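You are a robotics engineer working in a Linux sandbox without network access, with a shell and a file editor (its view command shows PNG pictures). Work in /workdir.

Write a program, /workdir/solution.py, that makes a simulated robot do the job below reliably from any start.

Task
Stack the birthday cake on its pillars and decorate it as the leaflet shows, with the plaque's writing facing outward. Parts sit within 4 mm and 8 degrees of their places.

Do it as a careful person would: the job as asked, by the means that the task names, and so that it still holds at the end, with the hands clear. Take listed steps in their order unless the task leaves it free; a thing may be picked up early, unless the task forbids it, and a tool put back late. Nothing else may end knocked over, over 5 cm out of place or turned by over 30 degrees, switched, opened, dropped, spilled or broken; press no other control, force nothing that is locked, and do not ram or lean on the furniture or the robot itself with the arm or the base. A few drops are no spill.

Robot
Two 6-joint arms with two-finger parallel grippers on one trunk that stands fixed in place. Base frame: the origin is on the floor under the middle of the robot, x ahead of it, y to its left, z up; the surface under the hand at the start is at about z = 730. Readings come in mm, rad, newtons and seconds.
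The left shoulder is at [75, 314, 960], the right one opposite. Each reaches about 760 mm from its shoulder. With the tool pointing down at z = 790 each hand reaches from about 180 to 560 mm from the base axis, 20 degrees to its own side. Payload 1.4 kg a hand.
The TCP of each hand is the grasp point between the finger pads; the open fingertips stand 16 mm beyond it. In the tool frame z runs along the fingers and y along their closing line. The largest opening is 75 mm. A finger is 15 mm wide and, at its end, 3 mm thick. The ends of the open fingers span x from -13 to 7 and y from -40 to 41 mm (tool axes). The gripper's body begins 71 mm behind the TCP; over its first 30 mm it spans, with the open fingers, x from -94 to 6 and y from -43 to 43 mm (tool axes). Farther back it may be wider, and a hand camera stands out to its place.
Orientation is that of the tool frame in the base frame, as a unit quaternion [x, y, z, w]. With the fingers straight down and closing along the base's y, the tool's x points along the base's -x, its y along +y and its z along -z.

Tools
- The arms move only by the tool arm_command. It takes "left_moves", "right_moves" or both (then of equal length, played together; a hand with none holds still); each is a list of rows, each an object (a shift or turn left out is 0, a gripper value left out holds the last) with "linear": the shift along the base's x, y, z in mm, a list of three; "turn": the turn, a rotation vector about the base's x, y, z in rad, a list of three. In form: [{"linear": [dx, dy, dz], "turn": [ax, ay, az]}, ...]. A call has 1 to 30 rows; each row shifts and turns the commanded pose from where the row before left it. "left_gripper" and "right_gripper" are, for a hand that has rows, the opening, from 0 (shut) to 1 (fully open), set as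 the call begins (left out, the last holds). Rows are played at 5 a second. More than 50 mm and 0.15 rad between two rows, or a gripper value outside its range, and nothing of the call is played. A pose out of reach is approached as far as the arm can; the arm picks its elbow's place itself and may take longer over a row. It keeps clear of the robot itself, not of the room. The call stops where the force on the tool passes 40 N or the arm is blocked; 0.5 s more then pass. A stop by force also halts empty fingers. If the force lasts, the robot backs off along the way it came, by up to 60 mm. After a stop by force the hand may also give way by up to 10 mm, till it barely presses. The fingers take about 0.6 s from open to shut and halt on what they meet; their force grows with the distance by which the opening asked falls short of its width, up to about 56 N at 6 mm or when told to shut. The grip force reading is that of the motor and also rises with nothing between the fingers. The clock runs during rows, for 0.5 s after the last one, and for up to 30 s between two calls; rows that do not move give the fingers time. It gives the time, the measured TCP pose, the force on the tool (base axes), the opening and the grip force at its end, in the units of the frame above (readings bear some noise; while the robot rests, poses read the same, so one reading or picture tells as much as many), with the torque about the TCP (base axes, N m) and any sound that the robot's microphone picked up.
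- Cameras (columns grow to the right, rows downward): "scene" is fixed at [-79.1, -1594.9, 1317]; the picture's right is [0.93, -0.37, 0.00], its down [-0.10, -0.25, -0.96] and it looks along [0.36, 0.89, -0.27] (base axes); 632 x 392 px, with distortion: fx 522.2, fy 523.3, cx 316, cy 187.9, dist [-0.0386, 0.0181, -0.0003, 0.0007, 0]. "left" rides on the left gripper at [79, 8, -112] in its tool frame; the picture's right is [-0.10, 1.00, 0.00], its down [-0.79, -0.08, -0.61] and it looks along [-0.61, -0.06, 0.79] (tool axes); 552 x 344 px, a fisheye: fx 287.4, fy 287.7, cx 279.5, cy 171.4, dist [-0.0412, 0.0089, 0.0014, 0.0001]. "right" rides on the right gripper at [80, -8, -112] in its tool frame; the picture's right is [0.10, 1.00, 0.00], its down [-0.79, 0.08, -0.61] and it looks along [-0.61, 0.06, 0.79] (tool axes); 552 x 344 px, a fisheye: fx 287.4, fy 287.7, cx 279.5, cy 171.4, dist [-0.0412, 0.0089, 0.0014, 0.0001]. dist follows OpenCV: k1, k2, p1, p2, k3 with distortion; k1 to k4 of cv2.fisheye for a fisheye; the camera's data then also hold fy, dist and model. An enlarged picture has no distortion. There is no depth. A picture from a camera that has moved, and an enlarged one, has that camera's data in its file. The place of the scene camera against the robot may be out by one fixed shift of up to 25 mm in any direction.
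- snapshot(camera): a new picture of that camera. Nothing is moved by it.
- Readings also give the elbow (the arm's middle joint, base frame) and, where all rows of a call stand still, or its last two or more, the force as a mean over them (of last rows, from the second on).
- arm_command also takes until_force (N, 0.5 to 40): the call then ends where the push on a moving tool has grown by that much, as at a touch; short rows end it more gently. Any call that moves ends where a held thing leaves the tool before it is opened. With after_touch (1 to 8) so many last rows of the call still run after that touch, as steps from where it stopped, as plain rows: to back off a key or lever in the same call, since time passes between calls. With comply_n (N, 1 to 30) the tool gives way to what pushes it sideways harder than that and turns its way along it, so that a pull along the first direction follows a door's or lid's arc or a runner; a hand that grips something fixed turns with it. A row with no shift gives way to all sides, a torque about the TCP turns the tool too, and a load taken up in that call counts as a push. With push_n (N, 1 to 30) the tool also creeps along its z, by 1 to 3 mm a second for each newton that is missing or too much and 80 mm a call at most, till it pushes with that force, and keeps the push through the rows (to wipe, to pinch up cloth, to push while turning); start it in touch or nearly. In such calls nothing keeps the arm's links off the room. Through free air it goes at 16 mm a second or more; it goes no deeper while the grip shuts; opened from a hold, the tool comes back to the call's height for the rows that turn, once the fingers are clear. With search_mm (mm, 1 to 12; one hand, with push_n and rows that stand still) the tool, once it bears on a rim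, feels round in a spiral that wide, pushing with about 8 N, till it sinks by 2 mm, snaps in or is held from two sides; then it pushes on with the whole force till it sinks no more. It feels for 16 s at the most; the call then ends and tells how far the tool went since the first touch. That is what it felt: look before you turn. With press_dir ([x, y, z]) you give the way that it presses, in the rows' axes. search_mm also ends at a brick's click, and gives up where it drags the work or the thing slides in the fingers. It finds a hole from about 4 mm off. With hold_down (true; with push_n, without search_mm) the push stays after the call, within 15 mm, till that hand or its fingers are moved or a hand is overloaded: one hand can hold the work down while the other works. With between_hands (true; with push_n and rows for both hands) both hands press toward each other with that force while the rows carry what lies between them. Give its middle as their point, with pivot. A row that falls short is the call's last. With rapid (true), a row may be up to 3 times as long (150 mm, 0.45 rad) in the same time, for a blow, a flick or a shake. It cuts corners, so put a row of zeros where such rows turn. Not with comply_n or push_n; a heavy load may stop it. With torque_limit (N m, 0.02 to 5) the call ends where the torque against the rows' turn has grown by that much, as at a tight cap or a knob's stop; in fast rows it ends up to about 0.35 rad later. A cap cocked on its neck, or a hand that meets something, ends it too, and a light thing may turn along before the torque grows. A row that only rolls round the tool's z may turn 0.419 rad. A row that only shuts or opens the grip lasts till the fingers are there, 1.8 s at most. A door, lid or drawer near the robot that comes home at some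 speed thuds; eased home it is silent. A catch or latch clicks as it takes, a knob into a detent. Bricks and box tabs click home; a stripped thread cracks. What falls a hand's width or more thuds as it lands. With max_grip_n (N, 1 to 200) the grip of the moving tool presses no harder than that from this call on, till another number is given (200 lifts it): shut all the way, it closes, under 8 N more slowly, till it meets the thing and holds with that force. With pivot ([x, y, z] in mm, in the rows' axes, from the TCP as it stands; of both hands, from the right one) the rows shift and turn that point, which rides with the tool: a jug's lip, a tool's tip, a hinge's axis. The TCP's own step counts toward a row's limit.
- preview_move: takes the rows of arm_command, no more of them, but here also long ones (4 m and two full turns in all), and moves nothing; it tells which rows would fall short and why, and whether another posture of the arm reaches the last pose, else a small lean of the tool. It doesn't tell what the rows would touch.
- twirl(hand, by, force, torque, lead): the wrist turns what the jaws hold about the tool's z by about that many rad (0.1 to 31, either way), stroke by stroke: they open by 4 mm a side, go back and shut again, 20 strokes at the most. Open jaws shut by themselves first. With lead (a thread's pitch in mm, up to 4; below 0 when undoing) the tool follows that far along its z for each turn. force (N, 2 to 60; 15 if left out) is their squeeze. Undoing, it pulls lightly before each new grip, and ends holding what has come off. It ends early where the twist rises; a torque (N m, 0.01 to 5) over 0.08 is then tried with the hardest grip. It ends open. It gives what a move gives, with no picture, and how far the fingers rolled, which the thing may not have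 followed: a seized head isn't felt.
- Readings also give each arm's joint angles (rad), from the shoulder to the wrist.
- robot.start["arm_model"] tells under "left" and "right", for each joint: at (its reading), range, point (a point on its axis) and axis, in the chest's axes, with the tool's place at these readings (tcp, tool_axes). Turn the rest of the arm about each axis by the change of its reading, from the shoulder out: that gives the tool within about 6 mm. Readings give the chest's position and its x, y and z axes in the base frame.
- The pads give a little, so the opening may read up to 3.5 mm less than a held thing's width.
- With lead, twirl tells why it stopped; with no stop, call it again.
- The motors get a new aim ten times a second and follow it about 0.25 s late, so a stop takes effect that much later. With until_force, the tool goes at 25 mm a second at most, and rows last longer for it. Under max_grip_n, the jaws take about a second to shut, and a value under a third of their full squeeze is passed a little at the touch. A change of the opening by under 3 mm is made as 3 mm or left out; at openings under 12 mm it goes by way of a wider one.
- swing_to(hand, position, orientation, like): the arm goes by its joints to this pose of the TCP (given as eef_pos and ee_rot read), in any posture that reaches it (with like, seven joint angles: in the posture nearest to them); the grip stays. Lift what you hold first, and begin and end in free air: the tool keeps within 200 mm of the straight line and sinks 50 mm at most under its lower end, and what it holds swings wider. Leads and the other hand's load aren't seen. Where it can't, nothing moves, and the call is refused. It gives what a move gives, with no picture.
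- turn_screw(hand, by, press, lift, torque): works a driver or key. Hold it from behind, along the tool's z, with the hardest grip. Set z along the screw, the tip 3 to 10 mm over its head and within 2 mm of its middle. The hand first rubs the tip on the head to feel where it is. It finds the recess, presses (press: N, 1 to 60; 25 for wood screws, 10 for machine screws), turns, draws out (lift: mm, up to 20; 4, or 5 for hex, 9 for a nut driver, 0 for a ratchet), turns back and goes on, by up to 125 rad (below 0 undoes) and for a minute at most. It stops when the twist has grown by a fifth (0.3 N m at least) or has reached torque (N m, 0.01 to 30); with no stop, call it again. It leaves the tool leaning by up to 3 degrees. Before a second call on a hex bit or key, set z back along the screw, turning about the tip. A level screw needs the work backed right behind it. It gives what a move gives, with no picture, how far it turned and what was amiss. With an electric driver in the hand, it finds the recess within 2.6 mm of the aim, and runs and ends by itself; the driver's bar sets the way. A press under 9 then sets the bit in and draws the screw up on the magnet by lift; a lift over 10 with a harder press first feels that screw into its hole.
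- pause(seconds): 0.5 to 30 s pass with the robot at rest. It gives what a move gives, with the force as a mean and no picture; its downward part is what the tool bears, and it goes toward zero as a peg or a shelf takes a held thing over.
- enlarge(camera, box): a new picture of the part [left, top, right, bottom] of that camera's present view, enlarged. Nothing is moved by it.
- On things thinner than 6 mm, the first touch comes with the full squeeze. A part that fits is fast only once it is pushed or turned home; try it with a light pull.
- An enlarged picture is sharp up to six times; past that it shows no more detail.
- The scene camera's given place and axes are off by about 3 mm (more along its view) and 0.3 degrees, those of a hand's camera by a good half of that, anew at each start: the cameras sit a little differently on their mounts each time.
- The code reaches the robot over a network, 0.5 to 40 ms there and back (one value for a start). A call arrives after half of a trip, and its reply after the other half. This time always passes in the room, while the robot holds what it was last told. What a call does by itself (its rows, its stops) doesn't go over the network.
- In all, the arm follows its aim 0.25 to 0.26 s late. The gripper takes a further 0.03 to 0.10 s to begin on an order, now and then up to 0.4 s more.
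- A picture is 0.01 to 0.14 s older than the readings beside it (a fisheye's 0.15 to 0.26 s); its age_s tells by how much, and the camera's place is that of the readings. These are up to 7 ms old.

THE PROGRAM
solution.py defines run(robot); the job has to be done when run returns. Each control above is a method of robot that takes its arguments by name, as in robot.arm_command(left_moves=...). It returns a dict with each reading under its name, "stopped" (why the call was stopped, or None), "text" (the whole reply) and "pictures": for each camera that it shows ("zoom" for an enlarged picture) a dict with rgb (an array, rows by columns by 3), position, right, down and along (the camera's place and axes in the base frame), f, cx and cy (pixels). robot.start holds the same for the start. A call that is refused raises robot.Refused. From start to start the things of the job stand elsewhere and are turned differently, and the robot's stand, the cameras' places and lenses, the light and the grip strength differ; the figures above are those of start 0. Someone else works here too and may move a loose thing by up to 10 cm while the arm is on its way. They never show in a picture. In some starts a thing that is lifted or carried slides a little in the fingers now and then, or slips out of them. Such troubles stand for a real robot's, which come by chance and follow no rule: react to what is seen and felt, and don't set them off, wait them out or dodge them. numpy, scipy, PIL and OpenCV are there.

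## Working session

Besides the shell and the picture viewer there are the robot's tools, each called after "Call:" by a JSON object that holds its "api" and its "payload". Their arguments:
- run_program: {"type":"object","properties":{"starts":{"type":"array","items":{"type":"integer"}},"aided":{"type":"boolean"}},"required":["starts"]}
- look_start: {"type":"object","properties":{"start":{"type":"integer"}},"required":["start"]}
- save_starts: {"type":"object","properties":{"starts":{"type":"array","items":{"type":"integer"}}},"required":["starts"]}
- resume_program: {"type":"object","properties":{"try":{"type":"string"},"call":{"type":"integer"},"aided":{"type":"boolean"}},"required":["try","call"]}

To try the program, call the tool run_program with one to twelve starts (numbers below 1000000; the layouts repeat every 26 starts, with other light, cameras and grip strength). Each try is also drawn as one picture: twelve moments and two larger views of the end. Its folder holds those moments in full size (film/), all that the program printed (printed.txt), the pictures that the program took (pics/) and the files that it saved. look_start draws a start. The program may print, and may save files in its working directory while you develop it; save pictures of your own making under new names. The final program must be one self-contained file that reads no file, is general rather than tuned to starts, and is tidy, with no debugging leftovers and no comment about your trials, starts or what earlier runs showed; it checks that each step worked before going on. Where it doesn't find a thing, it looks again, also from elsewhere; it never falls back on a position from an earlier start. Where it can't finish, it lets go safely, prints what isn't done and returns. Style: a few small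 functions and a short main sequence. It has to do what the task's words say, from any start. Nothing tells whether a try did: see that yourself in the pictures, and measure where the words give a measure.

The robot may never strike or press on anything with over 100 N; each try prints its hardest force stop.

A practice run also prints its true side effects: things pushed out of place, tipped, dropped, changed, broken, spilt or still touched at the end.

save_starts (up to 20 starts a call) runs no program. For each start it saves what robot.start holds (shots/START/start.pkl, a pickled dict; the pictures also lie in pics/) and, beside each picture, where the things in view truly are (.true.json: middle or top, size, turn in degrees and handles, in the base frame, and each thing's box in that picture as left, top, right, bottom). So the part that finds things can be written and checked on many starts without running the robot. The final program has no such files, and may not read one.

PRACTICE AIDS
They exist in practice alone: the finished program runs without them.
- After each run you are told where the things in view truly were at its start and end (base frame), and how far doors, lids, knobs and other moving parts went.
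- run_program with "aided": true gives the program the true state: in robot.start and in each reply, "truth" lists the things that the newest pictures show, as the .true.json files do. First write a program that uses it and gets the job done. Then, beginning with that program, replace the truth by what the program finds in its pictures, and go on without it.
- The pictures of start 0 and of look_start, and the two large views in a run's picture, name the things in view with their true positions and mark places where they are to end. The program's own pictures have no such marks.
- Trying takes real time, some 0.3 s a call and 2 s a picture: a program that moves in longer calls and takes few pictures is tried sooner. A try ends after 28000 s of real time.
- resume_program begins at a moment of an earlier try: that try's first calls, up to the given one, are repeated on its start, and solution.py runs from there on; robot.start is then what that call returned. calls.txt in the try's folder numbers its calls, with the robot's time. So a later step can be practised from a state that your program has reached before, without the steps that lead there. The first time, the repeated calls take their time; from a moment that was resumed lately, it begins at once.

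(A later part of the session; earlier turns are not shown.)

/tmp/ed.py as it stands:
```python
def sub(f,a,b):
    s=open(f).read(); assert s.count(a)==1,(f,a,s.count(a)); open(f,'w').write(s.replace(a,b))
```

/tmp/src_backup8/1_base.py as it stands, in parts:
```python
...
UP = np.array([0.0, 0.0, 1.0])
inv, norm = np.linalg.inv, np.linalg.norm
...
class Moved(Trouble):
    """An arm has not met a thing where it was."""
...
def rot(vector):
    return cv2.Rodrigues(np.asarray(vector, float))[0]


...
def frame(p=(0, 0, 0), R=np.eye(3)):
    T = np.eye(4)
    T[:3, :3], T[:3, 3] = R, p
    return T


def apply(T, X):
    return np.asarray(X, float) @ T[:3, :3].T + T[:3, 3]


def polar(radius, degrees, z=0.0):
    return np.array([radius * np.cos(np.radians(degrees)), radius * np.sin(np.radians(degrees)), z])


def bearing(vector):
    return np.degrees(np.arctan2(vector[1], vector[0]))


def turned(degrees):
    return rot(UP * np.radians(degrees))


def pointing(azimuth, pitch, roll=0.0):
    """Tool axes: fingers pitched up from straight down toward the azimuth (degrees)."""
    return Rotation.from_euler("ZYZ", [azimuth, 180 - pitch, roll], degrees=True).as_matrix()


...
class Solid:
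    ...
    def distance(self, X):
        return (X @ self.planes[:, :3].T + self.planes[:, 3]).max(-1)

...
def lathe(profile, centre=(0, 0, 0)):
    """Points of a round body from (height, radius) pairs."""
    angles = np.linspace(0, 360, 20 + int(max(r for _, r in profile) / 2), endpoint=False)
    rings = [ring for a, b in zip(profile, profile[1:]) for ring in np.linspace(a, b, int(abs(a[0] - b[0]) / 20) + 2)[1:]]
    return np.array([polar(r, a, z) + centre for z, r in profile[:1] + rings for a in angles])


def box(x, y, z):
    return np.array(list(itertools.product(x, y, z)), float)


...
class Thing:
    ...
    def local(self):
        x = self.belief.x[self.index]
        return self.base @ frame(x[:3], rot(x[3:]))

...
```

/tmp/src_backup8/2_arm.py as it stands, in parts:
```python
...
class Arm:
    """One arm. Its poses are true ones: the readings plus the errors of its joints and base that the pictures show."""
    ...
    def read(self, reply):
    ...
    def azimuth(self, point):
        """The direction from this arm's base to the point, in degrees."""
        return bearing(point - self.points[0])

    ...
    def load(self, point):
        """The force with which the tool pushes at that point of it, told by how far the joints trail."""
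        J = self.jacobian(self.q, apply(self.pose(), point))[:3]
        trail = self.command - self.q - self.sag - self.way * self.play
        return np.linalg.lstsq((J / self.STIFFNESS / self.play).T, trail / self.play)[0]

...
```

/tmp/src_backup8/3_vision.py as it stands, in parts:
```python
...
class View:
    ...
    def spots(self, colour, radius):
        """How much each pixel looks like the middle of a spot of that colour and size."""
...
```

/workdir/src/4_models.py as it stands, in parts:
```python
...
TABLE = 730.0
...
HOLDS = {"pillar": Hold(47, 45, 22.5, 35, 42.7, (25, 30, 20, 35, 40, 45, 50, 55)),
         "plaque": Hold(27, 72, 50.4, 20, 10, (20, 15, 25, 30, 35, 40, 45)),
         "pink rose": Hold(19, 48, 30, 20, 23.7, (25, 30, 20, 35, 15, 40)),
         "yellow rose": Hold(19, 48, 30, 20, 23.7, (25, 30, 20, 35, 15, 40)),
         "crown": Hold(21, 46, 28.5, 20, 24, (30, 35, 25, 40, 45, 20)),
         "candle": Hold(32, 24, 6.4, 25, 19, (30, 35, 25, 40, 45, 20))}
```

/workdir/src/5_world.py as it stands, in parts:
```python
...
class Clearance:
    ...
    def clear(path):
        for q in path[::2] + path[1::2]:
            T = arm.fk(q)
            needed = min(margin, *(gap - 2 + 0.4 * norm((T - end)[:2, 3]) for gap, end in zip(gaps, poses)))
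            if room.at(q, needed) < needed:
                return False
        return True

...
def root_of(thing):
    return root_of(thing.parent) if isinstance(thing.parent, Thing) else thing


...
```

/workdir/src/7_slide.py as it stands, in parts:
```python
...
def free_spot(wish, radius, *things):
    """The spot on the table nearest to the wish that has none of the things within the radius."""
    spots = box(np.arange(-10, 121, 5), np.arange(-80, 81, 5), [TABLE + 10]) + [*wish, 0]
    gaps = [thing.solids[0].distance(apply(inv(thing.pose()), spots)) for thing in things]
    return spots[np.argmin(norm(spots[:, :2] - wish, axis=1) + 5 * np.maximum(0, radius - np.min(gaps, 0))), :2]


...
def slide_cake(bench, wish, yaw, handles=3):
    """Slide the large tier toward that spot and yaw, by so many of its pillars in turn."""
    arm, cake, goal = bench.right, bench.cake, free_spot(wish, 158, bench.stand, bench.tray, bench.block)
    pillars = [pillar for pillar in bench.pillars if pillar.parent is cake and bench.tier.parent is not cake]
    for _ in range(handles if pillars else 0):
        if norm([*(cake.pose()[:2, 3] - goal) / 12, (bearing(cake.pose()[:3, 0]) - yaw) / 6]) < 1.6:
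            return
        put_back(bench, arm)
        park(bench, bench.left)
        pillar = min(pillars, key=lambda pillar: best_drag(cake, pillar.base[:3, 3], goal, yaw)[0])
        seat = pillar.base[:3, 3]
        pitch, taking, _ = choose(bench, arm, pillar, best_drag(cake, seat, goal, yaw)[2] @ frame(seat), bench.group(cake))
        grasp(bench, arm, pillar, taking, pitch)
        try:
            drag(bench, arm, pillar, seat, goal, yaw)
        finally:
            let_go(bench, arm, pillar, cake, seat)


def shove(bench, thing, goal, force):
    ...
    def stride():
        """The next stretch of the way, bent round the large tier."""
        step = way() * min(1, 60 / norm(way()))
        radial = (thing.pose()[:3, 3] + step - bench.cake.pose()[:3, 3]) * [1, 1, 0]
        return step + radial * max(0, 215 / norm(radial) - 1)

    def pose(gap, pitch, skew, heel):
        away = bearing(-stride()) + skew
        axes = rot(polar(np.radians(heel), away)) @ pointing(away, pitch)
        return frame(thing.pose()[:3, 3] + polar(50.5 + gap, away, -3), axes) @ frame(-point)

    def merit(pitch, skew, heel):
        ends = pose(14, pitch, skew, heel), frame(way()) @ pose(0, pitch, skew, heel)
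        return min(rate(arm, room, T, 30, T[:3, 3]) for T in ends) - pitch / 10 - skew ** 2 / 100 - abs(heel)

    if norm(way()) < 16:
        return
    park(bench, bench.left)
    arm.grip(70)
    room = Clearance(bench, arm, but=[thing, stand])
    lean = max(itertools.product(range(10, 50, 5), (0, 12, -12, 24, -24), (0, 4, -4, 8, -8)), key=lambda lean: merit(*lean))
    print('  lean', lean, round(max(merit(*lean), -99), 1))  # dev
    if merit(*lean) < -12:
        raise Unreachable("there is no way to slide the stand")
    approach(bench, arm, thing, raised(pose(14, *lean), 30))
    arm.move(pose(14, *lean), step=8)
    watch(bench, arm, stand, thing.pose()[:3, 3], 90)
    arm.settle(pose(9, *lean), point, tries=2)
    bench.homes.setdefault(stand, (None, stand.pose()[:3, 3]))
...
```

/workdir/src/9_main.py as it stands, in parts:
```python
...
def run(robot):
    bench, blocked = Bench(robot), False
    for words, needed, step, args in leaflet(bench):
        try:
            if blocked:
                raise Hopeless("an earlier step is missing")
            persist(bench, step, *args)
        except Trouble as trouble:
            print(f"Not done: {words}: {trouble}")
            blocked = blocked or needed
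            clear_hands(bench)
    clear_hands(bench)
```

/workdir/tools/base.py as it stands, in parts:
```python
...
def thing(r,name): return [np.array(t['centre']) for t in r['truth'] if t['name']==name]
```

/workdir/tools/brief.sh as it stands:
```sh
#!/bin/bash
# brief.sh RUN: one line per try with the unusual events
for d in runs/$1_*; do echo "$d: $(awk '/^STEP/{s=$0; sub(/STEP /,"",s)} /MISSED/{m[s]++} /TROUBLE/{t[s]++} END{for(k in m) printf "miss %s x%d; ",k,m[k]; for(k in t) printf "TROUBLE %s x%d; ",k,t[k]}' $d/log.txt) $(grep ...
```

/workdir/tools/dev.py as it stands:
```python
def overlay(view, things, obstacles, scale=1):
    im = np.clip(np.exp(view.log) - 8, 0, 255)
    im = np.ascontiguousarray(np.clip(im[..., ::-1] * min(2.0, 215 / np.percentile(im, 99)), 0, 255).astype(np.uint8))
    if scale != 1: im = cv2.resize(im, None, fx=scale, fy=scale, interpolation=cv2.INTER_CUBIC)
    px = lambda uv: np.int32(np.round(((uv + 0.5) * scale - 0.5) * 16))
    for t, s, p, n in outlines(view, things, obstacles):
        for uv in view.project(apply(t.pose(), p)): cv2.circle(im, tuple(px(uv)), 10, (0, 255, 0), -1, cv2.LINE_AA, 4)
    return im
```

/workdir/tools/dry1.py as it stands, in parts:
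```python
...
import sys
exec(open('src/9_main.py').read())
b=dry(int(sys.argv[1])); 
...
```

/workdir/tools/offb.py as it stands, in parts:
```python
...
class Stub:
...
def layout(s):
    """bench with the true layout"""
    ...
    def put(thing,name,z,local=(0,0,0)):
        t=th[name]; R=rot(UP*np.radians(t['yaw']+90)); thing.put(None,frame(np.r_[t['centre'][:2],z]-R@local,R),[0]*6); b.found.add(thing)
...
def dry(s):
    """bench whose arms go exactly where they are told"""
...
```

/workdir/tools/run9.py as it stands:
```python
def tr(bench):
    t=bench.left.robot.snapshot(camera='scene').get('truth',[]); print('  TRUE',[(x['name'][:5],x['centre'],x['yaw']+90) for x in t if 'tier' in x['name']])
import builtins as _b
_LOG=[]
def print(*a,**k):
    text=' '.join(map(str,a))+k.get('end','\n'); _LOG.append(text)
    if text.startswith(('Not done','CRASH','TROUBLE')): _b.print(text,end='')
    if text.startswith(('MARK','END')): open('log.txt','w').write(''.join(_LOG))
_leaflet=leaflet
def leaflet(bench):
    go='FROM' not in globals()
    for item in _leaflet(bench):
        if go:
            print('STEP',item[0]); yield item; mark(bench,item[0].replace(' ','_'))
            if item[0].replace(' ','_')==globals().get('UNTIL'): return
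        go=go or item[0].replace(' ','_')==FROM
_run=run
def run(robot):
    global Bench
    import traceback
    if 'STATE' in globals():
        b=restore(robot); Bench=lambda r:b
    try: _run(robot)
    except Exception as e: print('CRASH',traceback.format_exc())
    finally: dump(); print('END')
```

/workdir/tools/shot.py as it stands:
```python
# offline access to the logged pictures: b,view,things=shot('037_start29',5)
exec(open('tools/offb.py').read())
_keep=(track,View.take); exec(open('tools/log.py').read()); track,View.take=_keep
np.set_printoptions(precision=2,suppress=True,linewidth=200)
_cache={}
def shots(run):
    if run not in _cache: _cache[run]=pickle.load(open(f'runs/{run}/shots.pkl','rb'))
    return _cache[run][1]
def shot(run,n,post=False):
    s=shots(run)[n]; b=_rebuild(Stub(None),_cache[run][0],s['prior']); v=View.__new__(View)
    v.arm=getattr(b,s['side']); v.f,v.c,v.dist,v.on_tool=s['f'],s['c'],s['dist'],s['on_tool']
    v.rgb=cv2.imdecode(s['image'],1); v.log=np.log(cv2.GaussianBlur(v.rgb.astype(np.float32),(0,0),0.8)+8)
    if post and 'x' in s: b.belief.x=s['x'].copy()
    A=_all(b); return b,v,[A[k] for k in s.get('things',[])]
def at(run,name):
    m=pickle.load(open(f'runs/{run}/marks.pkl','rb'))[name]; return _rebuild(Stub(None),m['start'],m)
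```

```bash
cd /workdir && export OMP_NUM_THREADS=1; python3 - <<'E'
exec(open('/tmp/ed.py').read())
f='src/7_slide.py'
sub(f,'''    spots = box(np.arange(-10, 121, 5), np.arange(-80, 81, 5), [TABLE + 10]) + [*wish, 0]
    gaps = [thing.solids[0].distance(apply(inv(thing.pose()), spots)) for thing in things]
    return spots[np.argmin(norm(spots[:, :2] - wish, axis=1) + 5 * np.maximum(0, radius - np.min(gaps, 0))), :2]
''','''    spots = box(np.arange(-10, 121, 5), np.arange(-80, 81, 5), [0])[:, :2] + wish
    footprints = [cv2.convexHull(np.float32(apply(thing.pose(), thing.solids[0].points)[:, :2])) for thing in things]
    gap = lambda spot: min(-cv2.pointPolygonTest(footprint, spot, True) for footprint in footprints)
    return min(spots, key=lambda spot: norm(spot - wish) + 5 * max(0, radius - gap(spot)))
''')
sub(f,"free_spot(wish, 158,","free_spot(wish, 160,")
E
cat > tools/blocks.py <<'E'
exec(open('tools/shot.py').read())
B={}
for run in sorted(glob.glob('runs/04[3-9]_*')+glob.glob('runs/05*_*')+glob.glob('runs/03[5-9]_*')+glob.glob('runs/04[0-2]_*')):
    try: M=pickle.load(open(f'{run}/marks.pkl','rb'))
    except Exception: continue
    for k,m in M.items():
        try:
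            p,base=m['things'][4]
            if base[2,3]!=779 or base[0,3]==480: continue
            i=2*(15+6+18)+24; x=m['x'][i:i+6]; T=base@frame(x[:3],rot(x[3:]))
            B[int(run.split('start')[1])%26]=(round(T[0,3]),round(T[1,3]),round(bearing(T[:3,0]))); break
        except Exception as e: pass
print(sorted(B.items()))
E
python3 tools/blocks.py; python3 - <<'E'
exec(open('/workdir/tools/offb.py').read())
b=layout(0); print(b.block.index, [t.name for t in b.things[:6]])
E
```

```text
[]
[102 103 104 105 106 107] ['room', 'large tier', 'stand', 'small tier', 'block', 'pillar']
```

```bash
cd /workdir && export OMP_NUM_THREADS=1; sed -i 's/i=2\*(15+6+18)+24;/i=102;/' tools/blocks.py; python3 tools/blocks.py;  python3 - <<'E'
exec(open('/workdir/tools/offb.py').read())
for s in range(26):
    b=layout(s); print(s,*[(*t.pose()[:2,3].round().astype(int).tolist(),round(bearing(t.pose()[:3,0]))) for t in (b.cake,b.stand,b.tray)])
E
```

```text
[]
0 (571, -36, -6) (558, -297, -5) (473, 277, 12)
1 (588, -30, -3) (442, -281, 1) (520, 283, -12)
2 (587, -20, 1) (552, -265, 0) (502, 269, 2)
3 (610, -39, 3) (564, -293, -4) (558, 276, -1)
4 (604, -46, 1) (551, -301, 0) (490, 256, 18)
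5 (603, -34, -5) (535, -290, 0) (527, 313, 2)
6 (617, -34, -3) (500, -295, -3) (481, 279, -11)
7 (566, -34, 6) (550, -293, 3) (495, 283, 28)
8 (590, -30, 4) (526, -300, 2) (509, 287, -13)
9 (591, -44, 2) (535, -290, 0) (512, 267, -18)
10 (582, -37, 2) (597, -290, -6) (539, 269, 12)
11 (569, -39, -1) (525, -292, 2) (541, 279, 7)
12 (630, -40, -4) (558, -297, -3) (537, 270, -11)
13 (642, 8, 0) (554, -243, 3) (480, 319, -23)
14 (604, -24, 0) (464, -289, -5) (534, 304, -6)
15 (604, -35, 5) (527, -297, -1) (556, 302, 15)
16 (633, -30, 1) (580, -296, 0) (539, 272, 6)
17 (585, -43, 2) (528, -294, 4) (516, 247, 2)
18 (586, -26, 3) (416, -292, -4) (486, 307, 23)
19 (616, -25, 3) (581, -278, 3) (493, 305, 3)
20 (636, -35, 6) (535, -292, 2) (513, 300, -6)
21 (613, 25, 0) (561, -234, 4) (469, 325, -20)
22 (646, 15, 5) (511, -252, 0) (490, 316, 2)
23 (571, 24, -2) (594, -242, -3) (470, 320, -3)
24 (671, -29, -1) (513, -284, -5) (494, 281, 22)
25 (601, 6, 3) (603, -249, 0) (500, 339, 8)
```

```bash
cd /workdir && export OMP_NUM_THREADS=1; python3 - <<'E'
import pickle,glob,numpy as np
exec(open('/workdir/tools/offb.py').read())
B={}
for run in sorted(glob.glob('runs/03[5-9]_*')+glob.glob('runs/04*_*')):
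    try: M=pickle.load(open(f'{run}/marks.pkl','rb'))
    except Exception: continue
    for k,m in M.items():
        for j,(p,base) in enumerate(m['things'][:7]):
            if p is None and abs(base[2,3]-779)<2 and j>0:
                n=len(m['x']); N=len(m['things'])-8; i=n-6*N+6*j; x=m['x'][i:i+6]; T=base@frame(x[:3],rot(x[3:]))
                if np.abs(x).max()>0: B[int(run.split('start')[1])%26]=(round(T[0,3]),round(T[1,3]),round(bearing(T[:3,0])))
        if int(run.split('start')[1])%26 in B: break
print(sorted(B.items()))
E
```

```text
[(0, (384, -445, 10)), (1, (486, -487, 0)), (2, (537, -431, -13)), (3, (388, -438, 18)), (4, (379, -371, -7)), (5, (514, -497, 0)), (6, (406, -471, 11)), (7, (375, -420, 2)), (8, (540, -499, 4)), (9, (459, -490, -12)), (10, (364, -400, 34)), (11, (445, -491, -14)), (12, (471, -478, -24)), (13, (598, -411, -13)), (14, (403, -460, -9)), (15, (453, -480, 17)), (16, (360, -443, 33)), (17, (496, -493, 18)), (18, (622, -487, -12)), (19, (410, -432, 5)), (20, (566, -482, -13)), (21, (545, -454, 3)), (22, (598, -423, -9)), (23, (420, -366, 14)), (24, (543, -466, -16)), (25, (611, -433, 17))]
```

```bash
cd /workdir && export OMP_NUM_THREADS=1; cat > tools/fuzz.py <<'E'
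# fuzz.py MODE SEED...: dry runs with random arm errors; MODE has j (jitter layout), s (slips), m (mover); layout = seed % 26
exec(open('tools/offb.py').read())
exec(open('src/9_main.py').read())
import builtins,traceback
BLOCKS=dict([(0, (384, -445, 10)), (1, (486, -487, 0)), (2, (537, -431, -13)), (3, (388, -438, 18)), (4, (379, -371, -7)), (5, (514, -497, 0)), (6, (406, -471, 11)), (7, (375, -420, 2)), (8, (540, -499, 4)), (9, (459, -490, -12)), (10, (364, -400, 34)), (11, (445, -491, -14)), (12, (471, -478, -24)), (13, (598, -411, -13)), (14, (403, -460, -9)), (15, (453, -480, 17)), (16, (360, -443, 33)), (17, (496, -493, 18)), (18, (622, -487, -12)), (19, (410, -432, 5)), (20, (566, -482, -13)), (21, (545, -454, 3)), (22, (598, -423, -9)), (23, (420, -366, 14)), (24, (543, -466, -16)), (25, (611, -433, 17))])
MODE=sys.argv[1]; LOG=[]
def print(*a,**k): LOG.append(' '.join(map(str,a))+k.get('end','\n'))
_grip,_grasp,_layout,_leaflet,_approach,_Bench=Arm.grip,grasp,layout,leaflet,approach,Bench
def grip(s,w,f=200):
    _grip(s,w,f)
    if w==0: s.width=HOLDS[CUR[0]].width
Arm.grip=grip; CUR=['pillar']
def grasp(b,a,p,*k): CUR[0]=p.name; _grasp(b,a,p,*k)
class Ones(dict):
    def get(s,k,d=0): return 1.0
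match=lambda *a:0; track=lambda *a:Ones(); check_writing=lambda b:0
def footprint(b,t):
    X=lathe([(0,140)]) if t is b.cake else lathe([(0,84 if b.tier.parent is t else 63)]) if t is b.stand else t.solids[0].points
    return cv2.convexHull(np.float32(apply(t.pose(),X)[:,:2]))
def gap(b,t):
    F=footprint(b,t); G=[footprint(b,o) for o in (b.cake,b.stand,b.tray,b.block) if o is not t]
    return min(min(min(-cv2.pointPolygonTest(g,tuple(map(float,p)),True) for p in F[:,0]),min(-cv2.pointPolygonTest(F,tuple(map(float,p)),True) for p in g[:,0])) for g in G)
def shift(t,d,a):
    T=t.pose(); t.put(None,frame(T[:3,3]+[*d,0],turned(a)@T[:3,:3]),[0]*6)
def displace(b,t,draw):
    T=t.pose()
    for _ in range(50):
        d,a=draw(); shift(t,d,a)
        if gap(b,t)>15: return d
        t.put(None,T,[0]*6)
def layout(s):
    b=_layout(s); x,y,a=BLOCKS[s]; b.block.put(None,frame([x,y,779],turned(a)),[0]*6)
    if 'j' in MODE:
        for t,sa in((b.cake,3),(b.stand,3),(b.tray,8),(b.block,8)): displace(b,t,lambda:(rng.normal(0,15,2),rng.normal(0,sa)))
    for arm in (b.left,b.right):
        i=np.r_[arm.offset,arm.shift]; b.belief.x[i]=rng.multivariate_normal(np.zeros(9),b.belief.P[np.ix_(i,i)],check_valid='ignore')
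    return b
def refit(bench,view,part):
    if 's' in MODE and rng.random()<0.1:
        pivot=apply(part.local(),UP*HOLDS[part.name].height); a=rng.normal(0,.12); print('SWING',part.name,round(a*57))
        part.base=frame(pivot+[0,0,rng.uniform(0,5)],rot([0,a,0]))@frame(-pivot)@part.local()
def leaflet(b):
    for item in _leaflet(b):
        print('STEP',item[0]); STEP[0]=item[0]; yield item
        if item[0]==UNTIL: return
def approach(b,arm,thing,pose):
    v=_approach(b,arm,thing,pose); COUNT[0]-=1; root=root_of(thing)
    if COUNT[0]==0 and 'm' in MODE:
        d=displace(b,root,lambda:(polar(rng.uniform(40,100),rng.uniform(0,360))[:2],0)); print('MOVER',STEP[0],root.name,d); raise Moved(arm,root)
    return v
UNTIL=None
for seed in map(int,sys.argv[2:]):
    rng=np.random.default_rng(seed); Bench=_Bench; LOG.clear(); b=dry(seed%26); STEP=['']; COUNT=[rng.integers(1,40)]
    def confirm(bench,view,root):
        if sys._getframe(1).f_code.co_name in('drag','shove'):
            shift(root,rng.normal(0,2.5,2),rng.normal(0,1.5)); g=gap(b,root)
            if g<3: print('TOUCH',root.name,round(g))
    b.found={b.room}; Bench=lambda r:b; t=time.time(); home=b.stand.pose()[:2,3]
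    try: run(b.left.robot)
    except Exception: print('CRASH',traceback.format_exc())
    text=''.join(LOG); open(f'/tmp/fz_{MODE}_{seed}.txt','w').write(text); ev=collections.Counter(); step=''
    for l in text.split('\n'):
        if l.startswith('STEP'): step=l[5:]
        for key in('TROUBLE','CRASH','TOUCH','MOVER','Not done'):
            if key in l and 'earlier step' not in l: ev[step+': '+l[l.index(key):][:90]]+=1
    builtins.print(seed,f'L{seed%26} {time.time()-t:.0f}s stand {norm(b.stand.pose()[:2,3]-home):.0f}','FAIL' if 'Not done' in text or 'CRASH' in text else 'ok',*[f'\n     {k} x{v}' for k,v in ev.items()],flush=True)
E
(timeout 560 python3 tools/fuzz.py s 18 22 25 13 24 > /tmp/e1.txt 2>&1 & timeout 560 python3 tools/fuzz.py s 4 1 44 48 20 > /tmp/e2.txt 2>&1; wait); cat /tmp/e1.txt /tmp/e2.txt
```

```text
18 L18 157s stand 4 ok 
     the small tier: TOUCH stand -12 x1 
     the small tier: TOUCH stand -9 x1 
     the small tier: TOUCH stand -7 x1
22 L22 145s stand 12 ok 
     the small tier: TOUCH stand -11 x1
25 L25 180s stand 2 ok 
     the small tier: TOUCH stand -6 x1
4 L4 160s stand 2 ok 
     the small tier: TOUCH stand -9 x1
1 L1 141s stand 2 ok 
     the small tier: TOUCH stand -10 x1 
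     the small tier: TROUBLE Trouble('the right arm cannot reach') x1 
     the small tier: TOUCH stand -11 x1
44 L18 182s stand 6 ok 
     the plaque: TROUBLE Unreachable('there is no way to bring the plaque to its place') x1 
     the small tier: TOUCH stand 1 x1 
     the small tier: TOUCH stand -12 x1 
     the small tier: TOUCH stand -13 x1 
     the small tier: TROUBLE Trouble('the right arm cannot reach') x1 
     the small tier: TOUCH large tier 0 x1
```

```bash
cd /workdir && export OMP_NUM_THREADS=1; sed -i 's/lathe(\[(0,84 if b.tier.parent is t else 63)\])/lathe([(0,65)])/' tools/fuzz.py; for s in 1 44; do awk '/^STEP the small tier/,/TROUBLE/' /tmp/fz_s_$s.txt | cut -c1-200;  awk '/TROUBLE Trouble/{c=4} c&&c--' /tmp/fz_s_$s.txt | cut -c1-200; echo; done; cat > /tmp/prof.py <<'E'
import cProfile,pstats,sys
sys.argv=['x','s','3']
cProfile.run(open('tools/fuzz.py').read(),'/tmp/prof.out')
pstats.Stats('/tmp/prof.out').sort_stats('cumtime').print_stats(28)
E
python3 /tmp/prof.py | cut -c1-150 | tail -36
```

```text
STEP the small tier
  choose pillar [11.9 25.  42.7 42.7]
 fit 1.0 fit 1.0  grasp err [0.06 0.05 0.22] width 22.5 cam [0. 0. 0.]
   drag [-50. -40.   0.] [-49.99 -40.    -0.  ] [ 0.44 -0.47 -0.01] [299. -63.  -3.] [301.2  -62.36] -5
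  left 1.0 [0. 0. 0.] [0. 0. 0.]
  lean (10, 12, 0) 6.8
   shove (10, 12, 0) [23.49 55.21 -0.  ] [ 0.01 -0.41 -0.01] [ 467.32 -227.04] 2
TOUCH stand -10
   shove (10, 12, 0) [22.35 55.68 -0.  ] [ 0.06 -0.37 -0.01] [ 486.99 -169.07] 2
TROUBLE Trouble('the right arm cannot reach')
TROUBLE Trouble('the right arm cannot reach')
  lean (10, 24, 0) 2.5
TOUCH stand -11
   shove (10, 24, 0) [19.21 38.71 -0.  ] [ 0.06 -0.25 -0.01] [ 503.08 -131.14] 2

STEP the small tier
  choose pillar [11.8 25.  39.2 39.2]
 fit 1.0 fit 1.0  grasp err [-0.6  -0.37  0.17] width 22.5 cam [0. 0. 0.]
   drag [-135.  -30.    0.] [-68.34 -15.21  -0.  ] [ 0.14 -0.2  -0.  ] [364. -48.  -3.] [358.98 -46.13] -4
   drag [-60. -15.   0.] [-60.   -15.03  -0.  ] [ 0.17 -0.21 -0.  ] [299. -58.  -8.] [304.4  -55.42] -7
  left 1.0 [0. 0. 0.] [0. 0. 0.]
  lean (10, 24, 0) 1.0
TOUCH stand 1
   shove (10, 24, 0) [29.05 52.5  -0.  ] [ 0.  -0.2 -0. ] [ 439.17 -235.11] -4
TOUCH stand -12
   shove (10, 24, 0) [35.32 48.18 -0.  ] [ 0.03 -0.22 -0.  ] [ 471.24 -186.1 ] -2
TOUCH stand -13
   shove (10, 24, 0) [32.71 50.64 -0.  ] [ 0.04 -0.17 -0.  ] [ 500.09 -132.79] -2
TROUBLE Trouble('the right arm cannot reach')
TROUBLE Trouble('the right arm cannot reach')
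  choose pillar [11.9 25.  53.9 53.9]
 fit 1.0 fit 1.0  grasp err [0.04 0.05 0.2 ] width 22.5 cam [0. 0. 0.]
TOUCH large tier 0

         42805960 function calls (42495806 primitive calls) in 179.359 seconds

   Ordered by: cumulative time
   List reduced from 2487 to 28 due to restriction <28>

   ncalls  tottime  percall  cumtime  percall filename:lineno(function)
    403/1    0.148    0.000  179.391  179.391 {built-in method builtins.exec}
        1    0.000    0.000  176.948  176.948 <string>:117(run)
       30    0.000    0.000  176.947    5.898 <string>:90(persist)
     2360    0.169    0.000  119.981    0.051 <string>:995(rate)
       19    0.000    0.000  102.037    5.370 <string>:18(set_part)
       19    0.005    0.000  102.037    5.370 <string>:1205(transfer)
300213/127794    0.411    0.000   86.745    0.001 {built-in method builtins.min}
       25    0.055    0.002   73.412    2.936 <string>:1009(choose)
     9931    8.659    0.001   65.231    0.007 <string>:856(at)
    10375    2.786    0.000   51.128    0.005 <string>:290(joints)
        3    0.003    0.001   51.110   17.037 <string>:1309(shove)
      606    0.016    0.000   48.362    0.080 <string>:1325(merit)
42504/30394    0.035    0.000   47.790    0.002 {built-in method builtins.max}
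      600    0.002    0.000   47.750    0.080 <string>:1334(<lambda>)
     1818    0.014    0.000   47.366    0.026 <string>:1327(<genexpr>)
        1    0.000    0.000   44.129   44.129 <string>:47(set_tier)
     2074    0.015    0.000   42.492    0.020 <string>:869(along)
     8617    0.051    0.000   42.450    0.005 <string>:870(<genexpr>)
   117719   21.427    0.000   39.870    0.000 <string>:260(chain)
       62    0.049    0.001   39.143    0.631 <string>:873(travel)
       49    0.001    0.000   36.955    0.754 <string>:46(approach)
       49    0.016    0.000   36.954    0.754 <string>:984(approach)
     2734    0.291    0.000   35.910    0.013 <string>:303(posture)
     2586    0.196    0.000   32.765    0.013 <string>:353(line)
     2076    0.032    0.000   29.514    0.014 {built-in method builtins.sum}
     5994    0.043    0.000   28.461    0.005 <string>:1002(<genexpr>)
     3996    6.594    0.002   28.346    0.007 <string>:520(hidden)
    79046    0.415    0.000   26.924    0.000 <string>:271(fk)
```

```bash
cd /workdir && export OMP_NUM_THREADS=1; python3 - <<'E'
exec(open('/tmp/ed.py').read())
f='src/7_slide.py'
sub(f,'''    def pose(gap, pitch, skew, heel):
        away = bearing(-stride()) + skew
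        axes = rot(polar(np.radians(heel), away)) @ pointing(away, pitch)
        return frame(thing.pose()[:3, 3] + polar(50.5 + gap, away, -3), axes) @ frame(-point)
''','''    def pose(gap, pitch, skew, heel):
        """The hand behind the thing: pitched over it, skewed from the way, and heeled away from the shoulder."""
        middle, away = thing.pose()[:3, 3], bearing(-stride()) + skew
        axes = rot(polar(np.radians(heel), arm.azimuth(middle) - 90)) @ pointing(away, pitch)
        return frame(middle + polar(50.5 + gap, away, -3), axes) @ frame(-point)
''')
sub(f,"skew ** 2 / 100 - abs(heel)","skew ** 2 / 100 - heel ** 2 / 20")
sub(f,"(0, 4, -4, 8, -8))","(0, 4, 8))")
E
./build.sh tools/dev.py tools/log.py tools/run9.py; (nohup python3 tools/fuzz.py s $(seq 0 2 25) > /tmp/f1.txt 2>&1 &) ; (nohup python3 tools/fuzz.py s $(seq 1 2 25) > /tmp/f2.txt 2>&1 &)
```

```text
(no output)
```

Call:
{"api": "run_program", "payload": {"starts": [100,103,105,122]}}

```text
start 100: the program ran to its end; ended at 2013 s after 981 calls; force stops 0; side effects: none; picture: runs/050_start100/film.png
truly, at the start (base frame, mm): large cake tier middle [646.0, 15.0, 775.0], turned -85.0 degrees; small cake tier middle [511.0, -252.0, 807.0], turned -90.0 degrees; pink sugar rose middle [435.0, 418.0, 760.0], turned -88.0 degrees; yellow sugar rose middle [437.0, 366.0, 760.0], turned -88.0 degrees; pink sugar rose middle [439.0, 314.0, 760.0], turned -88.0 degrees; yellow sugar rose middle [441.0, 262.0, 760.0], turned -88.0 degrees; yellow sugar rose middle [443.0, 210.0, 760.0], turned -88.0 degrees; pink sugar rose middle [486.0, 420.0, 760.0], turned -88.0 degrees; yellow sugar rose middle [488.0, 368.0, 760.0], turned -88.0 degrees; pink sugar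 rose middle [490.0, 316.0, 760.0], turned -88.0 degrees; gold crown middle [492.0, 264.0, 765.0], turned -88.0 degrees; blue candle middle [494.0, 212.0, 782.0], turned -88.0 degrees; blue candle middle [537.0, 421.0, 782.0], turned -88.0 degrees; blue candle middle [539.0, 370.0, 782.0], turned -88.0 degrees; blue candle middle [541.0, 318.0, 782.0], turned -88.0 degrees; blue candle middle [543.0, 266.0, 782.0], turned -88.0 degrees
truly, at the end (base frame, mm): large cake tier middle [300.0, -56.0, 775.0], turned -99.0 degrees; small cake tier middle [299.0, -56.0, 904.0], turned -99.0 degrees; pink sugar rose middle [359.0, 16.0, 818.0], turned -161.0 degrees; yellow sugar rose middle [392.0, -39.0, 818.0], turned -95.0 degrees; pink sugar rose middle [333.0, -144.0, 818.0], turned -160.0 degrees; yellow sugar rose middle [382.0, -102.0, 818.0], turned -158.0 degrees; yellow sugar rose middle [269.0, -145.0, 818.0], turned -136.0 degrees; pink sugar rose middle [239.0, 14.0, 818.0], turned -133.0 degrees; yellow sugar rose middle [299.0, 37.0, 818.0], turned 155.0 degrees; pink sugar rose middle [220.0, -104.0, 818.0], turned 131.0 degrees; gold crown middle [300.0, -56.0, 944.0], turned -138.0 degrees; blue candle middle [314.0, -96.0, 961.0], turned -118.0 degrees; blue candle middle [284.0, -17.0, 961.0], turned -159.0 degrees; blue candle middle [326.0, -24.0, 961.0], turned -151.0 degrees; blue candle middle [341.0, -63.0, 961.0], turned -140.0 degrees; blue candle middle [273.0, -88.0, 961.0], turned -130.0 degrees
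TROUBLE Unreachable('there is no way to bring the plaque to its place')
TROUBLE Moved('the large tier is not where it was')

start 103: the program ran to its end; ended at 1834 s after 869 calls; force stops 0; side effects: none; picture: runs/050_start103/film.png
truly, at the start (base frame, mm): large cake tier middle [601.0, 6.0, 775.0], turned -87.0 degrees; small cake tier middle [603.0, -249.0, 807.0], turned -90.0 degrees; pink sugar rose middle [434.0, 435.0, 760.0], turned -82.0 degrees; yellow sugar rose middle [441.0, 384.0, 760.0], turned -82.0 degrees; pink sugar rose middle [449.0, 333.0, 760.0], turned -82.0 degrees; yellow sugar rose middle [456.0, 281.0, 760.0], turned -82.0 degrees; yellow sugar rose middle [464.0, 230.0, 760.0], turned -82.0 degrees; pink sugar rose middle [484.0, 443.0, 760.0], turned -82.0 degrees; yellow sugar rose middle [492.0, 391.0, 760.0], turned -82.0 degrees; pink sugar rose middle [499.0, 340.0, 760.0], turned -82.0 degrees; gold crown middle [507.0, 288.0, 765.0], turned -82.0 degrees; blue candle middle [514.0, 237.0, 782.0], turned -82.0 degrees; blue candle middle [535.0, 450.0, 782.0], turned -82.0 degrees; blue candle middle [542.0, 399.0, 782.0], turned -82.0 degrees; blue candle middle [550.0, 347.0, 782.0], turned -82.0 degrees; blue candle middle [557.0, 296.0, 782.0], turned -82.0 degrees
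truly, at the end (base frame, mm): large cake tier middle [314.0, -57.0, 775.0], turned -97.0 degrees; small cake tier middle [313.0, -57.0, 904.0], turned -97.0 degrees; pink sugar rose middle [371.0, 17.0, 818.0], turned -150.0 degrees; yellow sugar rose middle [397.0, -100.0, 818.0], turned -117.0 degrees; pink sugar rose middle [351.0, -143.0, 818.0], turned -147.0 degrees; yellow sugar rose middle [405.0, -36.0, 818.0], turned -96.0 degrees; yellow sugar rose middle [287.0, -147.0, 818.0], turned -123.0 degrees; yellow sugar rose middle [309.0, 36.0, 818.0], turned 169.0 degrees; pink sugar rose middle [235.0, -108.0, 818.0], turned 143.0 degrees; gold crown middle [313.0, -57.0, 944.0], turned -105.0 degrees; blue candle middle [330.0, -95.0, 961.0], turned -79.0 degrees; blue candle middle [272.0, -52.0, 961.0], turned -152.0 degrees; blue candle middle [289.0, -91.0, 961.0], turned -138.0 degrees; blue candle middle [355.0, -62.0, 961.0], turned -139.0 degrees; blue candle middle [339.0, -23.0, 961.0], turned -130.0 degrees; blue candle middle [297.0, -18.0, 961.0], turned -126.0 degrees

start 105: the program ran to its end; ended at 1857 s after 918 calls; force stops 0; side effects: none; picture: runs/050_start105/film.png
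truly, at the start (base frame, mm): large cake tier middle [588.0, -30.0, 775.0], turned -93.0 degrees; small cake tier middle [442.0, -281.0, 807.0], turned -89.0 degrees; pink sugar rose middle [491.0, 395.0, 760.0], turned -102.0 degrees; yellow sugar rose middle [481.0, 344.0, 760.0], turned -102.0 degrees; pink sugar rose middle [470.0, 293.0, 760.0], turned -102.0 degrees; yellow sugar rose middle [459.0, 242.0, 760.0], turned -102.0 degrees; yellow sugar rose middle [449.0, 191.0, 760.0], turned -102.0 degrees; pink sugar rose middle [541.0, 385.0, 760.0], turned -102.0 degrees; yellow sugar rose middle [531.0, 334.0, 760.0], turned -102.0 degrees; pink sugar rose middle [520.0, 283.0, 760.0], turned -102.0 degrees; gold crown middle [509.0, 232.0, 765.0], turned -102.0 degrees; blue candle middle [499.0, 181.0, 782.0], turned -102.0 degrees; blue candle middle [591.0, 374.0, 782.0], turned -102.0 degrees; blue candle middle [580.0, 323.0, 782.0], turned -102.0 degrees; blue candle middle [570.0, 272.0, 782.0], turned -102.0 degrees; blue candle middle [559.0, 221.0, 782.0], turned -102.0 degrees
truly, at the end (base frame, mm): large cake tier middle [305.0, -65.0, 775.0], turned -95.0 degrees; small cake tier middle [304.0, -65.0, 904.0], turned -95.0 degrees; pink sugar rose middle [359.0, 11.0, 818.0], turned -157.0 degrees; yellow sugar rose middle [281.0, -157.0, 818.0], turned -173.0 degrees; pink sugar rose middle [345.0, -151.0, 818.0], turned -117.0 degrees; yellow sugar rose middle [395.0, -42.0, 818.0], turned 159.0 degrees; yellow sugar rose middle [390.0, -106.0, 818.0], turned -154.0 degrees; pink sugar rose middle [239.0, 1.0, 818.0], turned -134.0 degrees; yellow sugar rose middle [297.0, 28.0, 818.0], turned 158.0 degrees; pink sugar rose middle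 [228.0, -120.0, 818.0], turned 145.0 degrees; gold crown middle [304.0, -66.0, 944.0], turned -103.0 degrees; blue candle middle [322.0, -104.0, 961.0], turned -116.0 degrees; blue candle middle [286.0, -27.0, 961.0], turned -169.0 degrees; blue candle middle [262.0, -62.0, 961.0], turned 175.0 degrees; blue candle middle [328.0, -31.0, 961.0], turned -159.0 degrees; blue candle middle [280.0, -100.0, 961.0], turned -139.0 degrees
TROUBLE Trouble('the pillar or its hole is not where it should be')

start 122: the program ran to its end; ended at 1893 s after 907 calls; force stops 0; side effects: none; picture: runs/050_start122/film.png
truly, at the start (base frame, mm): large cake tier middle [586.0, -26.0, 775.0], turned -87.0 degrees; small cake tier middle [416.0, -292.0, 807.0], turned -94.0 degrees; pink sugar rose middle [398.0, 382.0, 760.0], turned -67.0 degrees; yellow sugar rose middle [418.0, 334.0, 760.0], turned -67.0 degrees; pink sugar rose middle [439.0, 287.0, 760.0], turned -67.0 degrees; yellow sugar rose middle [459.0, 239.0, 760.0], turned -67.0 degrees; yellow sugar rose middle [480.0, 191.0, 760.0], turned -67.0 degrees; pink sugar rose middle [444.0, 402.0, 760.0], turned -67.0 degrees; yellow sugar rose middle [465.0, 354.0, 760.0], turned -67.0 degrees; pink sugar rose middle [485.0, 307.0, 760.0], turned -67.0 degrees; gold crown middle [506.0, 259.0, 765.0], turned -67.0 degrees; blue candle middle [526.0, 211.0, 782.0], turned -67.0 degrees; blue candle middle [491.0, 422.0, 782.0], turned -67.0 degrees; blue candle middle [512.0, 375.0, 782.0], turned -67.0 degrees; blue candle middle [532.0, 327.0, 782.0], turned -67.0 degrees; blue candle middle [553.0, 279.0, 782.0], turned -67.0 degrees
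truly, at the end (base frame, mm): large cake tier middle [300.0, -61.0, 775.0], turned -101.0 degrees; small cake tier middle [300.0, -60.0, 904.0], turned -101.0 degrees; pink sugar rose middle [331.0, -150.0, 818.0], turned -143.0 degrees; yellow sugar rose middle [380.0, -110.0, 818.0], turned -100.0 degrees; pink sugar rose middle [362.0, 10.0, 818.0], turned -115.0 degrees; yellow sugar rose middle [393.0, -47.0, 818.0], turned -65.0 degrees; yellow sugar rose middle [302.0, 33.0, 818.0], turned -152.0 degrees; pink sugar rose middle [218.0, -107.0, 818.0], turned 145.0 degrees; yellow sugar rose middle [267.0, -149.0, 818.0], turned 169.0 degrees; pink sugar rose middle [241.0, 12.0, 818.0], turned -118.0 degrees; gold crown middle [300.0, -60.0, 944.0], turned -102.0 degrees; blue candle middle [328.0, -29.0, 961.0], turned -109.0 degrees; blue candle middle [314.0, -100.0, 961.0], turned -122.0 degrees; blue candle middle [342.0, -68.0, 961.0], turned -124.0 degrees; blue candle middle [273.0, -92.0, 961.0], turned -145.0 degrees; blue candle middle [259.0, -52.0, 961.0], turned -139.0 degrees
TROUBLE Unreachable('there is no way to bring the plaque to its place')
```

```bash
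cd /workdir; cat /tmp/f1.txt /tmp/f2.txt; tools/brief.sh 050; for d in runs/050_*; do echo "== $d"; awk '/^STEP the plaque$/,/^MARK the_plaque /' $d/log.txt | grep -v "^STEP\|^MARK" | cut -c1-230; grep "lean\|shove" $d/log.txt; done; grep -B4 -A3 "TROUBLE" runs/050_start105/log.txt | cut -c1-200
```

```text
0 L0 178s stand 4 ok
2 L2 187s stand 4 ok
4 L4 208s stand 2 ok
6 L6 148s stand 1 ok
8 L8 166s stand 8 ok
10 L10 199s stand 3 ok
12 L12 222s stand 4 ok
14 L14 164s stand 3 ok
16 L16 216s stand 4 ok
18 L18 187s stand 4 ok
20 L20 177s stand 4 ok 
     pillar 1: TROUBLE Trouble('the right arm cannot reach') x1 
     pillar 1: TROUBLE Unreachable('there is no way to bring the pillar to its place') x1
22 L22 193s stand 12 ok
24 L24 200s stand 5 ok
1 L1 177s stand 2 ok 
     the small tier: TROUBLE Trouble('the right arm cannot reach') x1
3 L3 186s stand 1 ok
5 L5 202s stand 3 ok
7 L7 138s stand 5 ok
9 L9 158s stand 2 ok
11 L11 169s stand 4 ok
13 L13 268s stand 1 ok
15 L15 147s stand 2 ok 
     pillar 3: TROUBLE Trouble('the right arm cannot reach') x1 
     pillar 3: TROUBLE Unreachable('there is no way to bring the pillar to its place') x1
17 L17 188s stand 2 ok
19 L19 212s stand 4 ok
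21 L21 194s stand 1 ok
23 L23 200s stand 3 ok 
     putting the stand back: TROUBLE Trouble('the right arm cannot reach') x1
25 L25 197s stand 2 ok
runs/050_start100: miss the plaque x1; TROUBLE the small tier x1; TROUBLE the plaque x1;  writing 4.9 stacked [90. 88.] [-0.4 -0.4  0.4 -0.1  0.1 -0.1]
runs/050_start103:  writing 4.4 stacked [92. 92.] [ 0.5 -1.4  0.4  0.   0.2  0. ]
runs/050_start105: miss pillar 2 x2; TROUBLE pillar 2 x1;  writing 4.9 stacked [91. 92.] [ 0.8 -1.   0.5 -0.1  0.2 -0. ]
runs/050_start122: TROUBLE the plaque x1;  writing 5.1 stacked [92. 87.] [ 0.8 -0.6  0.6  0.1  0.2 -0.1]
== runs/050_start100
  choose plaque [-41.4  25.  -11.2  10.3]
  choose pillar [11.8 25.  41.5 41.5]
[120][121] fit 0.85[122] fit 0.83  grasp err [ 0.6 -0.3 -0.8] width 22.9 cam [ 0.2  0.7 -0.5]
[123]   drag [ 90. -10.   0.] [66.6 -1.   0. ] [ 7.1 -1.6 -0.6] [411. -28.  -0.] [405.8 -31.2] -2
[124]   drag [25. -5.  0.] [20.8 -2.3 -0. ] [ 8.  -1.4 -1.9] [424. -35.  -5.] [423.5 -34.7] -6
[125]  left 0.88 [-0.2  0.2  0.4] [ 0.  -0.8  0.1]
TROUBLE Unreachable('there is no way to bring the plaque to its place')
  choose plaque [  7.5  25.  -11.2  -5.8]
[126][127] fit 1.0[128] fit 1.0  grasp err [3.1 0.4 5.9] width 50.1 cam [ 0.2  0.7 -0.5]
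[129][129][129][129][129][129][129]  refit [110.  98.  98.  98.  45.  82.] [-1.9 -0.4 -0.1  0.7 -1.4 -0.1]
[130] fits 0.99 0.91   hover [ 2.3 -0.7] 10.4 -> [1.9 0.1] 9.3
   in [2.9 0.2 1.1][ 1.1  0.7 -4.5] shaken [ 1.5 -0.3 -4.2][131] fits 1.0 0.64 seen [ 2.3 -0.2  1.1] [-0.1 -0.7]
  MISSED 1.1 [-0.7 -0.   1.7]
[132] fits 0.99 0.92   hover [3.3 3.7] 3.2 -> [ 0.1 -0.2] 3.2
[133] fits 1.0 0.84   hover [ 0.5 -0. ] 3.1 -> [ 0.5 -0. ] 3.1
   in [ 1.7 -0.7  0.4][ -0.2  -0.8 -10.7][134] fits 0.98 0.79 seen [  0.8  -1.2 -10.6] [-0.1 -0.1]   down [ 0.6 -0.9 -1.3]   pushed [-0.5 -1.4 -1.4] [-0.2 -0.1 -3.9]
[135]  left 1.0 [-0.  -0.4 -0.6] [ 1.2 -0.2  0.4]
  lean (10, 0, 4) 6.7
[160][161][162]   shove (10, 0, 4) [ 1.4 60.5  0. ] [ 0.4  3.8 -0.5] [ 507.6 -191.2] -1
[163]   shove (10, 0, 4) [-1.1 63.9  0. ] [ 0.3  3.5 -2. ] [ 504.8 -127.9] 0
[241][241]  lean (25, 0, 4) 6.3
[242][243][244]   shove (25, 0, 4) [  2.4 -43.8   0. ] [-0.4 -3.6 -0.8] [ 513.5 -173.6] 0
[245]   shove (25, 0, 4) [  2.2 -43.4   0. ] [-0.5 -3.6 -2.1] [ 517.9 -220.4] 2
[246]   shove (25, 0, 4) [ -1.3 -19.3   0. ] [-0.8 -2.9 -2.8] [ 516.8 -244.4] 2
[247]   shove (25, 0, 4) [2.3 2.3 0. ] [-2.5 -2.3  0.3] [ 516.2 -246.2] 2
== runs/050_start103
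  choose plaque [ 2.4 20.  17.8  3.2]
[108][109] fit 1.0[110] fit 0.98  grasp err [-1.7  0.4  2.4] width 50.4 cam [-0.6  0.1  2.4]
[111][111][111][111][111][111][111]  refit [112. 100. 100. 100.  48.  83.] [-1.1  0.6 -0.3 -0.7 -0.6  0.9]
[112] fits 1.0 0.79   hover [-0.5 -0.3] 6.3 -> [-0.5 -0.3] 6.3
   in [-1.3 -0.2 -1. ][-0.3  0.2 -8.8][113] fits 1.0 0.7 seen [-0.  -0.2 -8.9] [-0.2  0. ]   down [ 0.5 -1.  -2.9]   pushed [-0.7 -0.2 -1.8] [-0.2 -0.1 -4.1]
[114]  left 1.0 [-0.1 -0.1 -0.8] [ 0.6 -0.4 -0. ]
  lean (45, 0, 0) 6.7
[116][117][118]   shove (45, 0, 0) [-54.    7.1   0. ] [-4.3  1.  -3.7] [ 555.2 -242.5] -1
[119]   shove (45, 0, 0) [-27.4   2.7   0. ] [-5.2  1.  -3.3] [ 535.5 -239.7] -3
[120]   shove (45, 0, 0) [-9.3  0.9  0. ] [-5.2  0.8 -3.2] [ 529.6 -239.2] -3
  lean (10, 0, 4) 8.2
[126][127][128]   shove (10, 0, 4) [-7.9 57.1 -0. ] [-1.2  3.9  1. ] [ 523.7 -181.3] -3
[129]   shove (10, 0, 4) [-14.4  55.   -0. ] [-0.9  3.5  1.4] [ 510.  -123.6] -3
[217][217]  lean (10, -12, 4) -1.7
[218][219][220]   shove (10, -12, 4) [ 28.4 -41.1   0. ] [ 1.7 -2.4 -0.8] [ 547.3 -171.2] -2
[221]   shove (10, -12, 4) [ 30.7 -44.    0. ] [ 1.6 -1.8 -1.8] [ 580.1 -219.7] -3
[222]   shove (10, -12, 4) [ 16.3 -22.7   0. ] [ 2.3 -1.8 -4. ] [ 598.7 -247.2] -3
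== runs/050_start105
  choose plaque [10.4 15.  -2.7  4.5]
[120][121] fit 1.0[122] fit 1.0  grasp err [-0.3  0.1 -0.9] width 50.4 cam [ 0.5 -0.4  1. ]
[123][123][123][123][123][123][123]  refit [112. 100. 100. 100.  48.  86.] [-0.6 -0.1 -0.   0.4 -0.3  0.4]
[124] fits 1.0 0.64   hover [-0.3 -0.9] 5.2 -> [ 0.1 -0.3] 5.7
   in [ 0.5 -1.4 -2.4][-0.  -0.3 -9.9][125] fits 1.0 0.69 seen [  0.6  -0.3 -10.6] [-0.4 -0.1]   down [ 0.1 -1.2 -2.4]   pushed [-0.3 -1.  -1.2] [ 0.   0.1 -4.9]
[126]  left 1.0 [-0.1 -0.1 -0.4] [ 0.5 -0.5  0.3]
  lean (10, 24, 0) 3.2
[133][134][135]   shove (10, 24, 0) [23.9 56.5  0. ] [ 1.7  3.1 -1.9] [ 462.  -224.9] -2
[136]   shove (10, 24, 0) [24.9 52.8  0. ] [ 2.   3.7 -3.1] [ 484.7 -171. ] -4
[137]   shove (10, 24, 0) [22.1 41.   0. ] [ 2.   3.5 -3. ] [ 504.5 -128.9] -6
[223][223]  lean (20, 0, 0) 8.4
[224][225][226]   shove (20, 0, 0) [-14.9 -41.6   0. ] [-0.5 -2.7 -2.8] [ 490.2 -175.7] -7
[227]   shove (20, 0, 0) [-14.6 -41.8   0. ] [-1.  -3.  -2.7] [ 474.4 -221.4] -6
[228]   shove (20, 0, 0) [-14.  -37.2   0. ] [-1.4 -3.7 -2.8] [ 459.2 -262.6] -6
[229]   shove (20, 0, 0) [ -6.2 -10.6   0. ] [-1.8 -2.6 -1.9] [ 450.  -277.3] -5
== runs/050_start122
  choose plaque [-41.2  25.  -12.1   3.3]
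  choose pillar [11.8 25.  31.9 31.9]
[110][111] fit 0.8[112] fit 0.78  grasp err [0.2 0.3 0.8] width 23.6 cam [ 1.3 -1.5  0.4]
[113]   drag [ 80. -15.   0.] [ 56.5 -10.9   0. ] [ 8.3 -1.5 -1.7] [411. -32.   1.] [407.6 -30.2] -1
[114]   drag [25. -5.  0.] [22.4 -3.9  0. ] [ 8.6 -1.8 -1.2] [430. -34.  -2.] [428.8 -33.3] -2
[115]  left 0.86 [-0.1  0.1  0. ] [ 0.  -0.2  0. ]
TROUBLE Unreachable('there is no way to bring the plaque to its place')
  choose plaque [  7.5  30.  -12.1  -2.1]
[116][117] fit 1.0[118] fit 0.98  grasp err [-0.6 -0.3 -1.5] width 50.7 cam [ 1.3 -1.5  0.4]
[119][119][119][119][119][119][119]  refit [112. 100. 100. 100.  38.  57.] [-1.1  0.5  0.3 -0.4 -1.4  0.7]
[120] fits 1.0 0.82   hover [0.8 1.6] 8.0 -> [0.5 0.6] 9.6
   in [-0.1  0.7 -1.9][-0.  -0.6 -9.8][121] fits 1.0 0.79 seen [  0.4  -0.3 -10.1] [-0.1  0.1]   down [ 0.1  0.5 -0.4]   pushed [-0.3 -0.9 -0.3] [ 0.   0.1 -5.2]
[122]  left 1.0 [-0.1  0.  -0.4] [ 0.3 -0.3 -0.1]
  lean (10, 24, 4) 2.2
[135][136][137]   shove (10, 24, 4) [26.4 49.3  0. ] [ 2.4  4.  -1.7] [ 439.  -242.9] -8
[138]   shove (10, 24, 4) [31.9 51.7  0. ] [ 1.9  3.3 -2. ] [ 470.3 -189.7] -10
[139]   shove (10, 24, 4) [30.3 53.5  0. ] [ 2.   3.3 -2.3] [ 499.9 -135.3] -9
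[218][218]  lean (25, 0, 0) 7.9
[219][220][221]   shove (25, 0, 0) [-18.4 -35.4   0. ] [-0.8 -3.2 -2.7] [ 481.4 -174.5] -10
[222]   shove (25, 0, 0) [-17.9 -38.1   0. ] [-0.5 -2.7 -3.8] [ 462.6 -215.2] -10
[223]   shove (25, 0, 0) [-16.6 -34.5   0. ] [-0.8 -3.3 -4.5] [ 446.  -251.7] -9
[224]   shove (25, 0, 0) [-15.9 -25.7   0. ] [-1.3 -3.5 -3.5] [ 430.3 -280. ] -7
[225]   shove (25, 0, 0) [-2.9 -3.   0. ] [-1.3 -2.4 -2.4] [ 424.2 -286. ] -6
[27] fits 0.32 1.0   hover [1.1 1.9] 3.8 -> [-0.9 -0.5] 3.0
[28] fits 0.35 0.99   hover [-0.2 -0.2] 3.3 -> [-0.2 -0.2] 3.3
   in [-0.5 -0.  -2.6][-0.8  0.5 -5.9] shaken [-0.8 -0.5 -6.2][29] fits 0.37 1.0 seen [-5.4 -4.3 -2.4] [3.1 1.5]
  MISSED -2.4 [ 0.3  0.  -1.8]
[30] fits 0.28 0.99TROUBLE Trouble('the pillar or its hole is not where it should be')
  choose pillar [12.  29.9 34.7 34.7]
[31][31][31][31][31][31][31]  refit [77. 63. 28. 64. 37. 40.] [-6.9 -0.   1.9 -0.  -8.3 -0.2]
[32] fits 0.36 1.0   hover [-7.4 -8.3] 5.3 -> [0.4 0.2] 9.7
```

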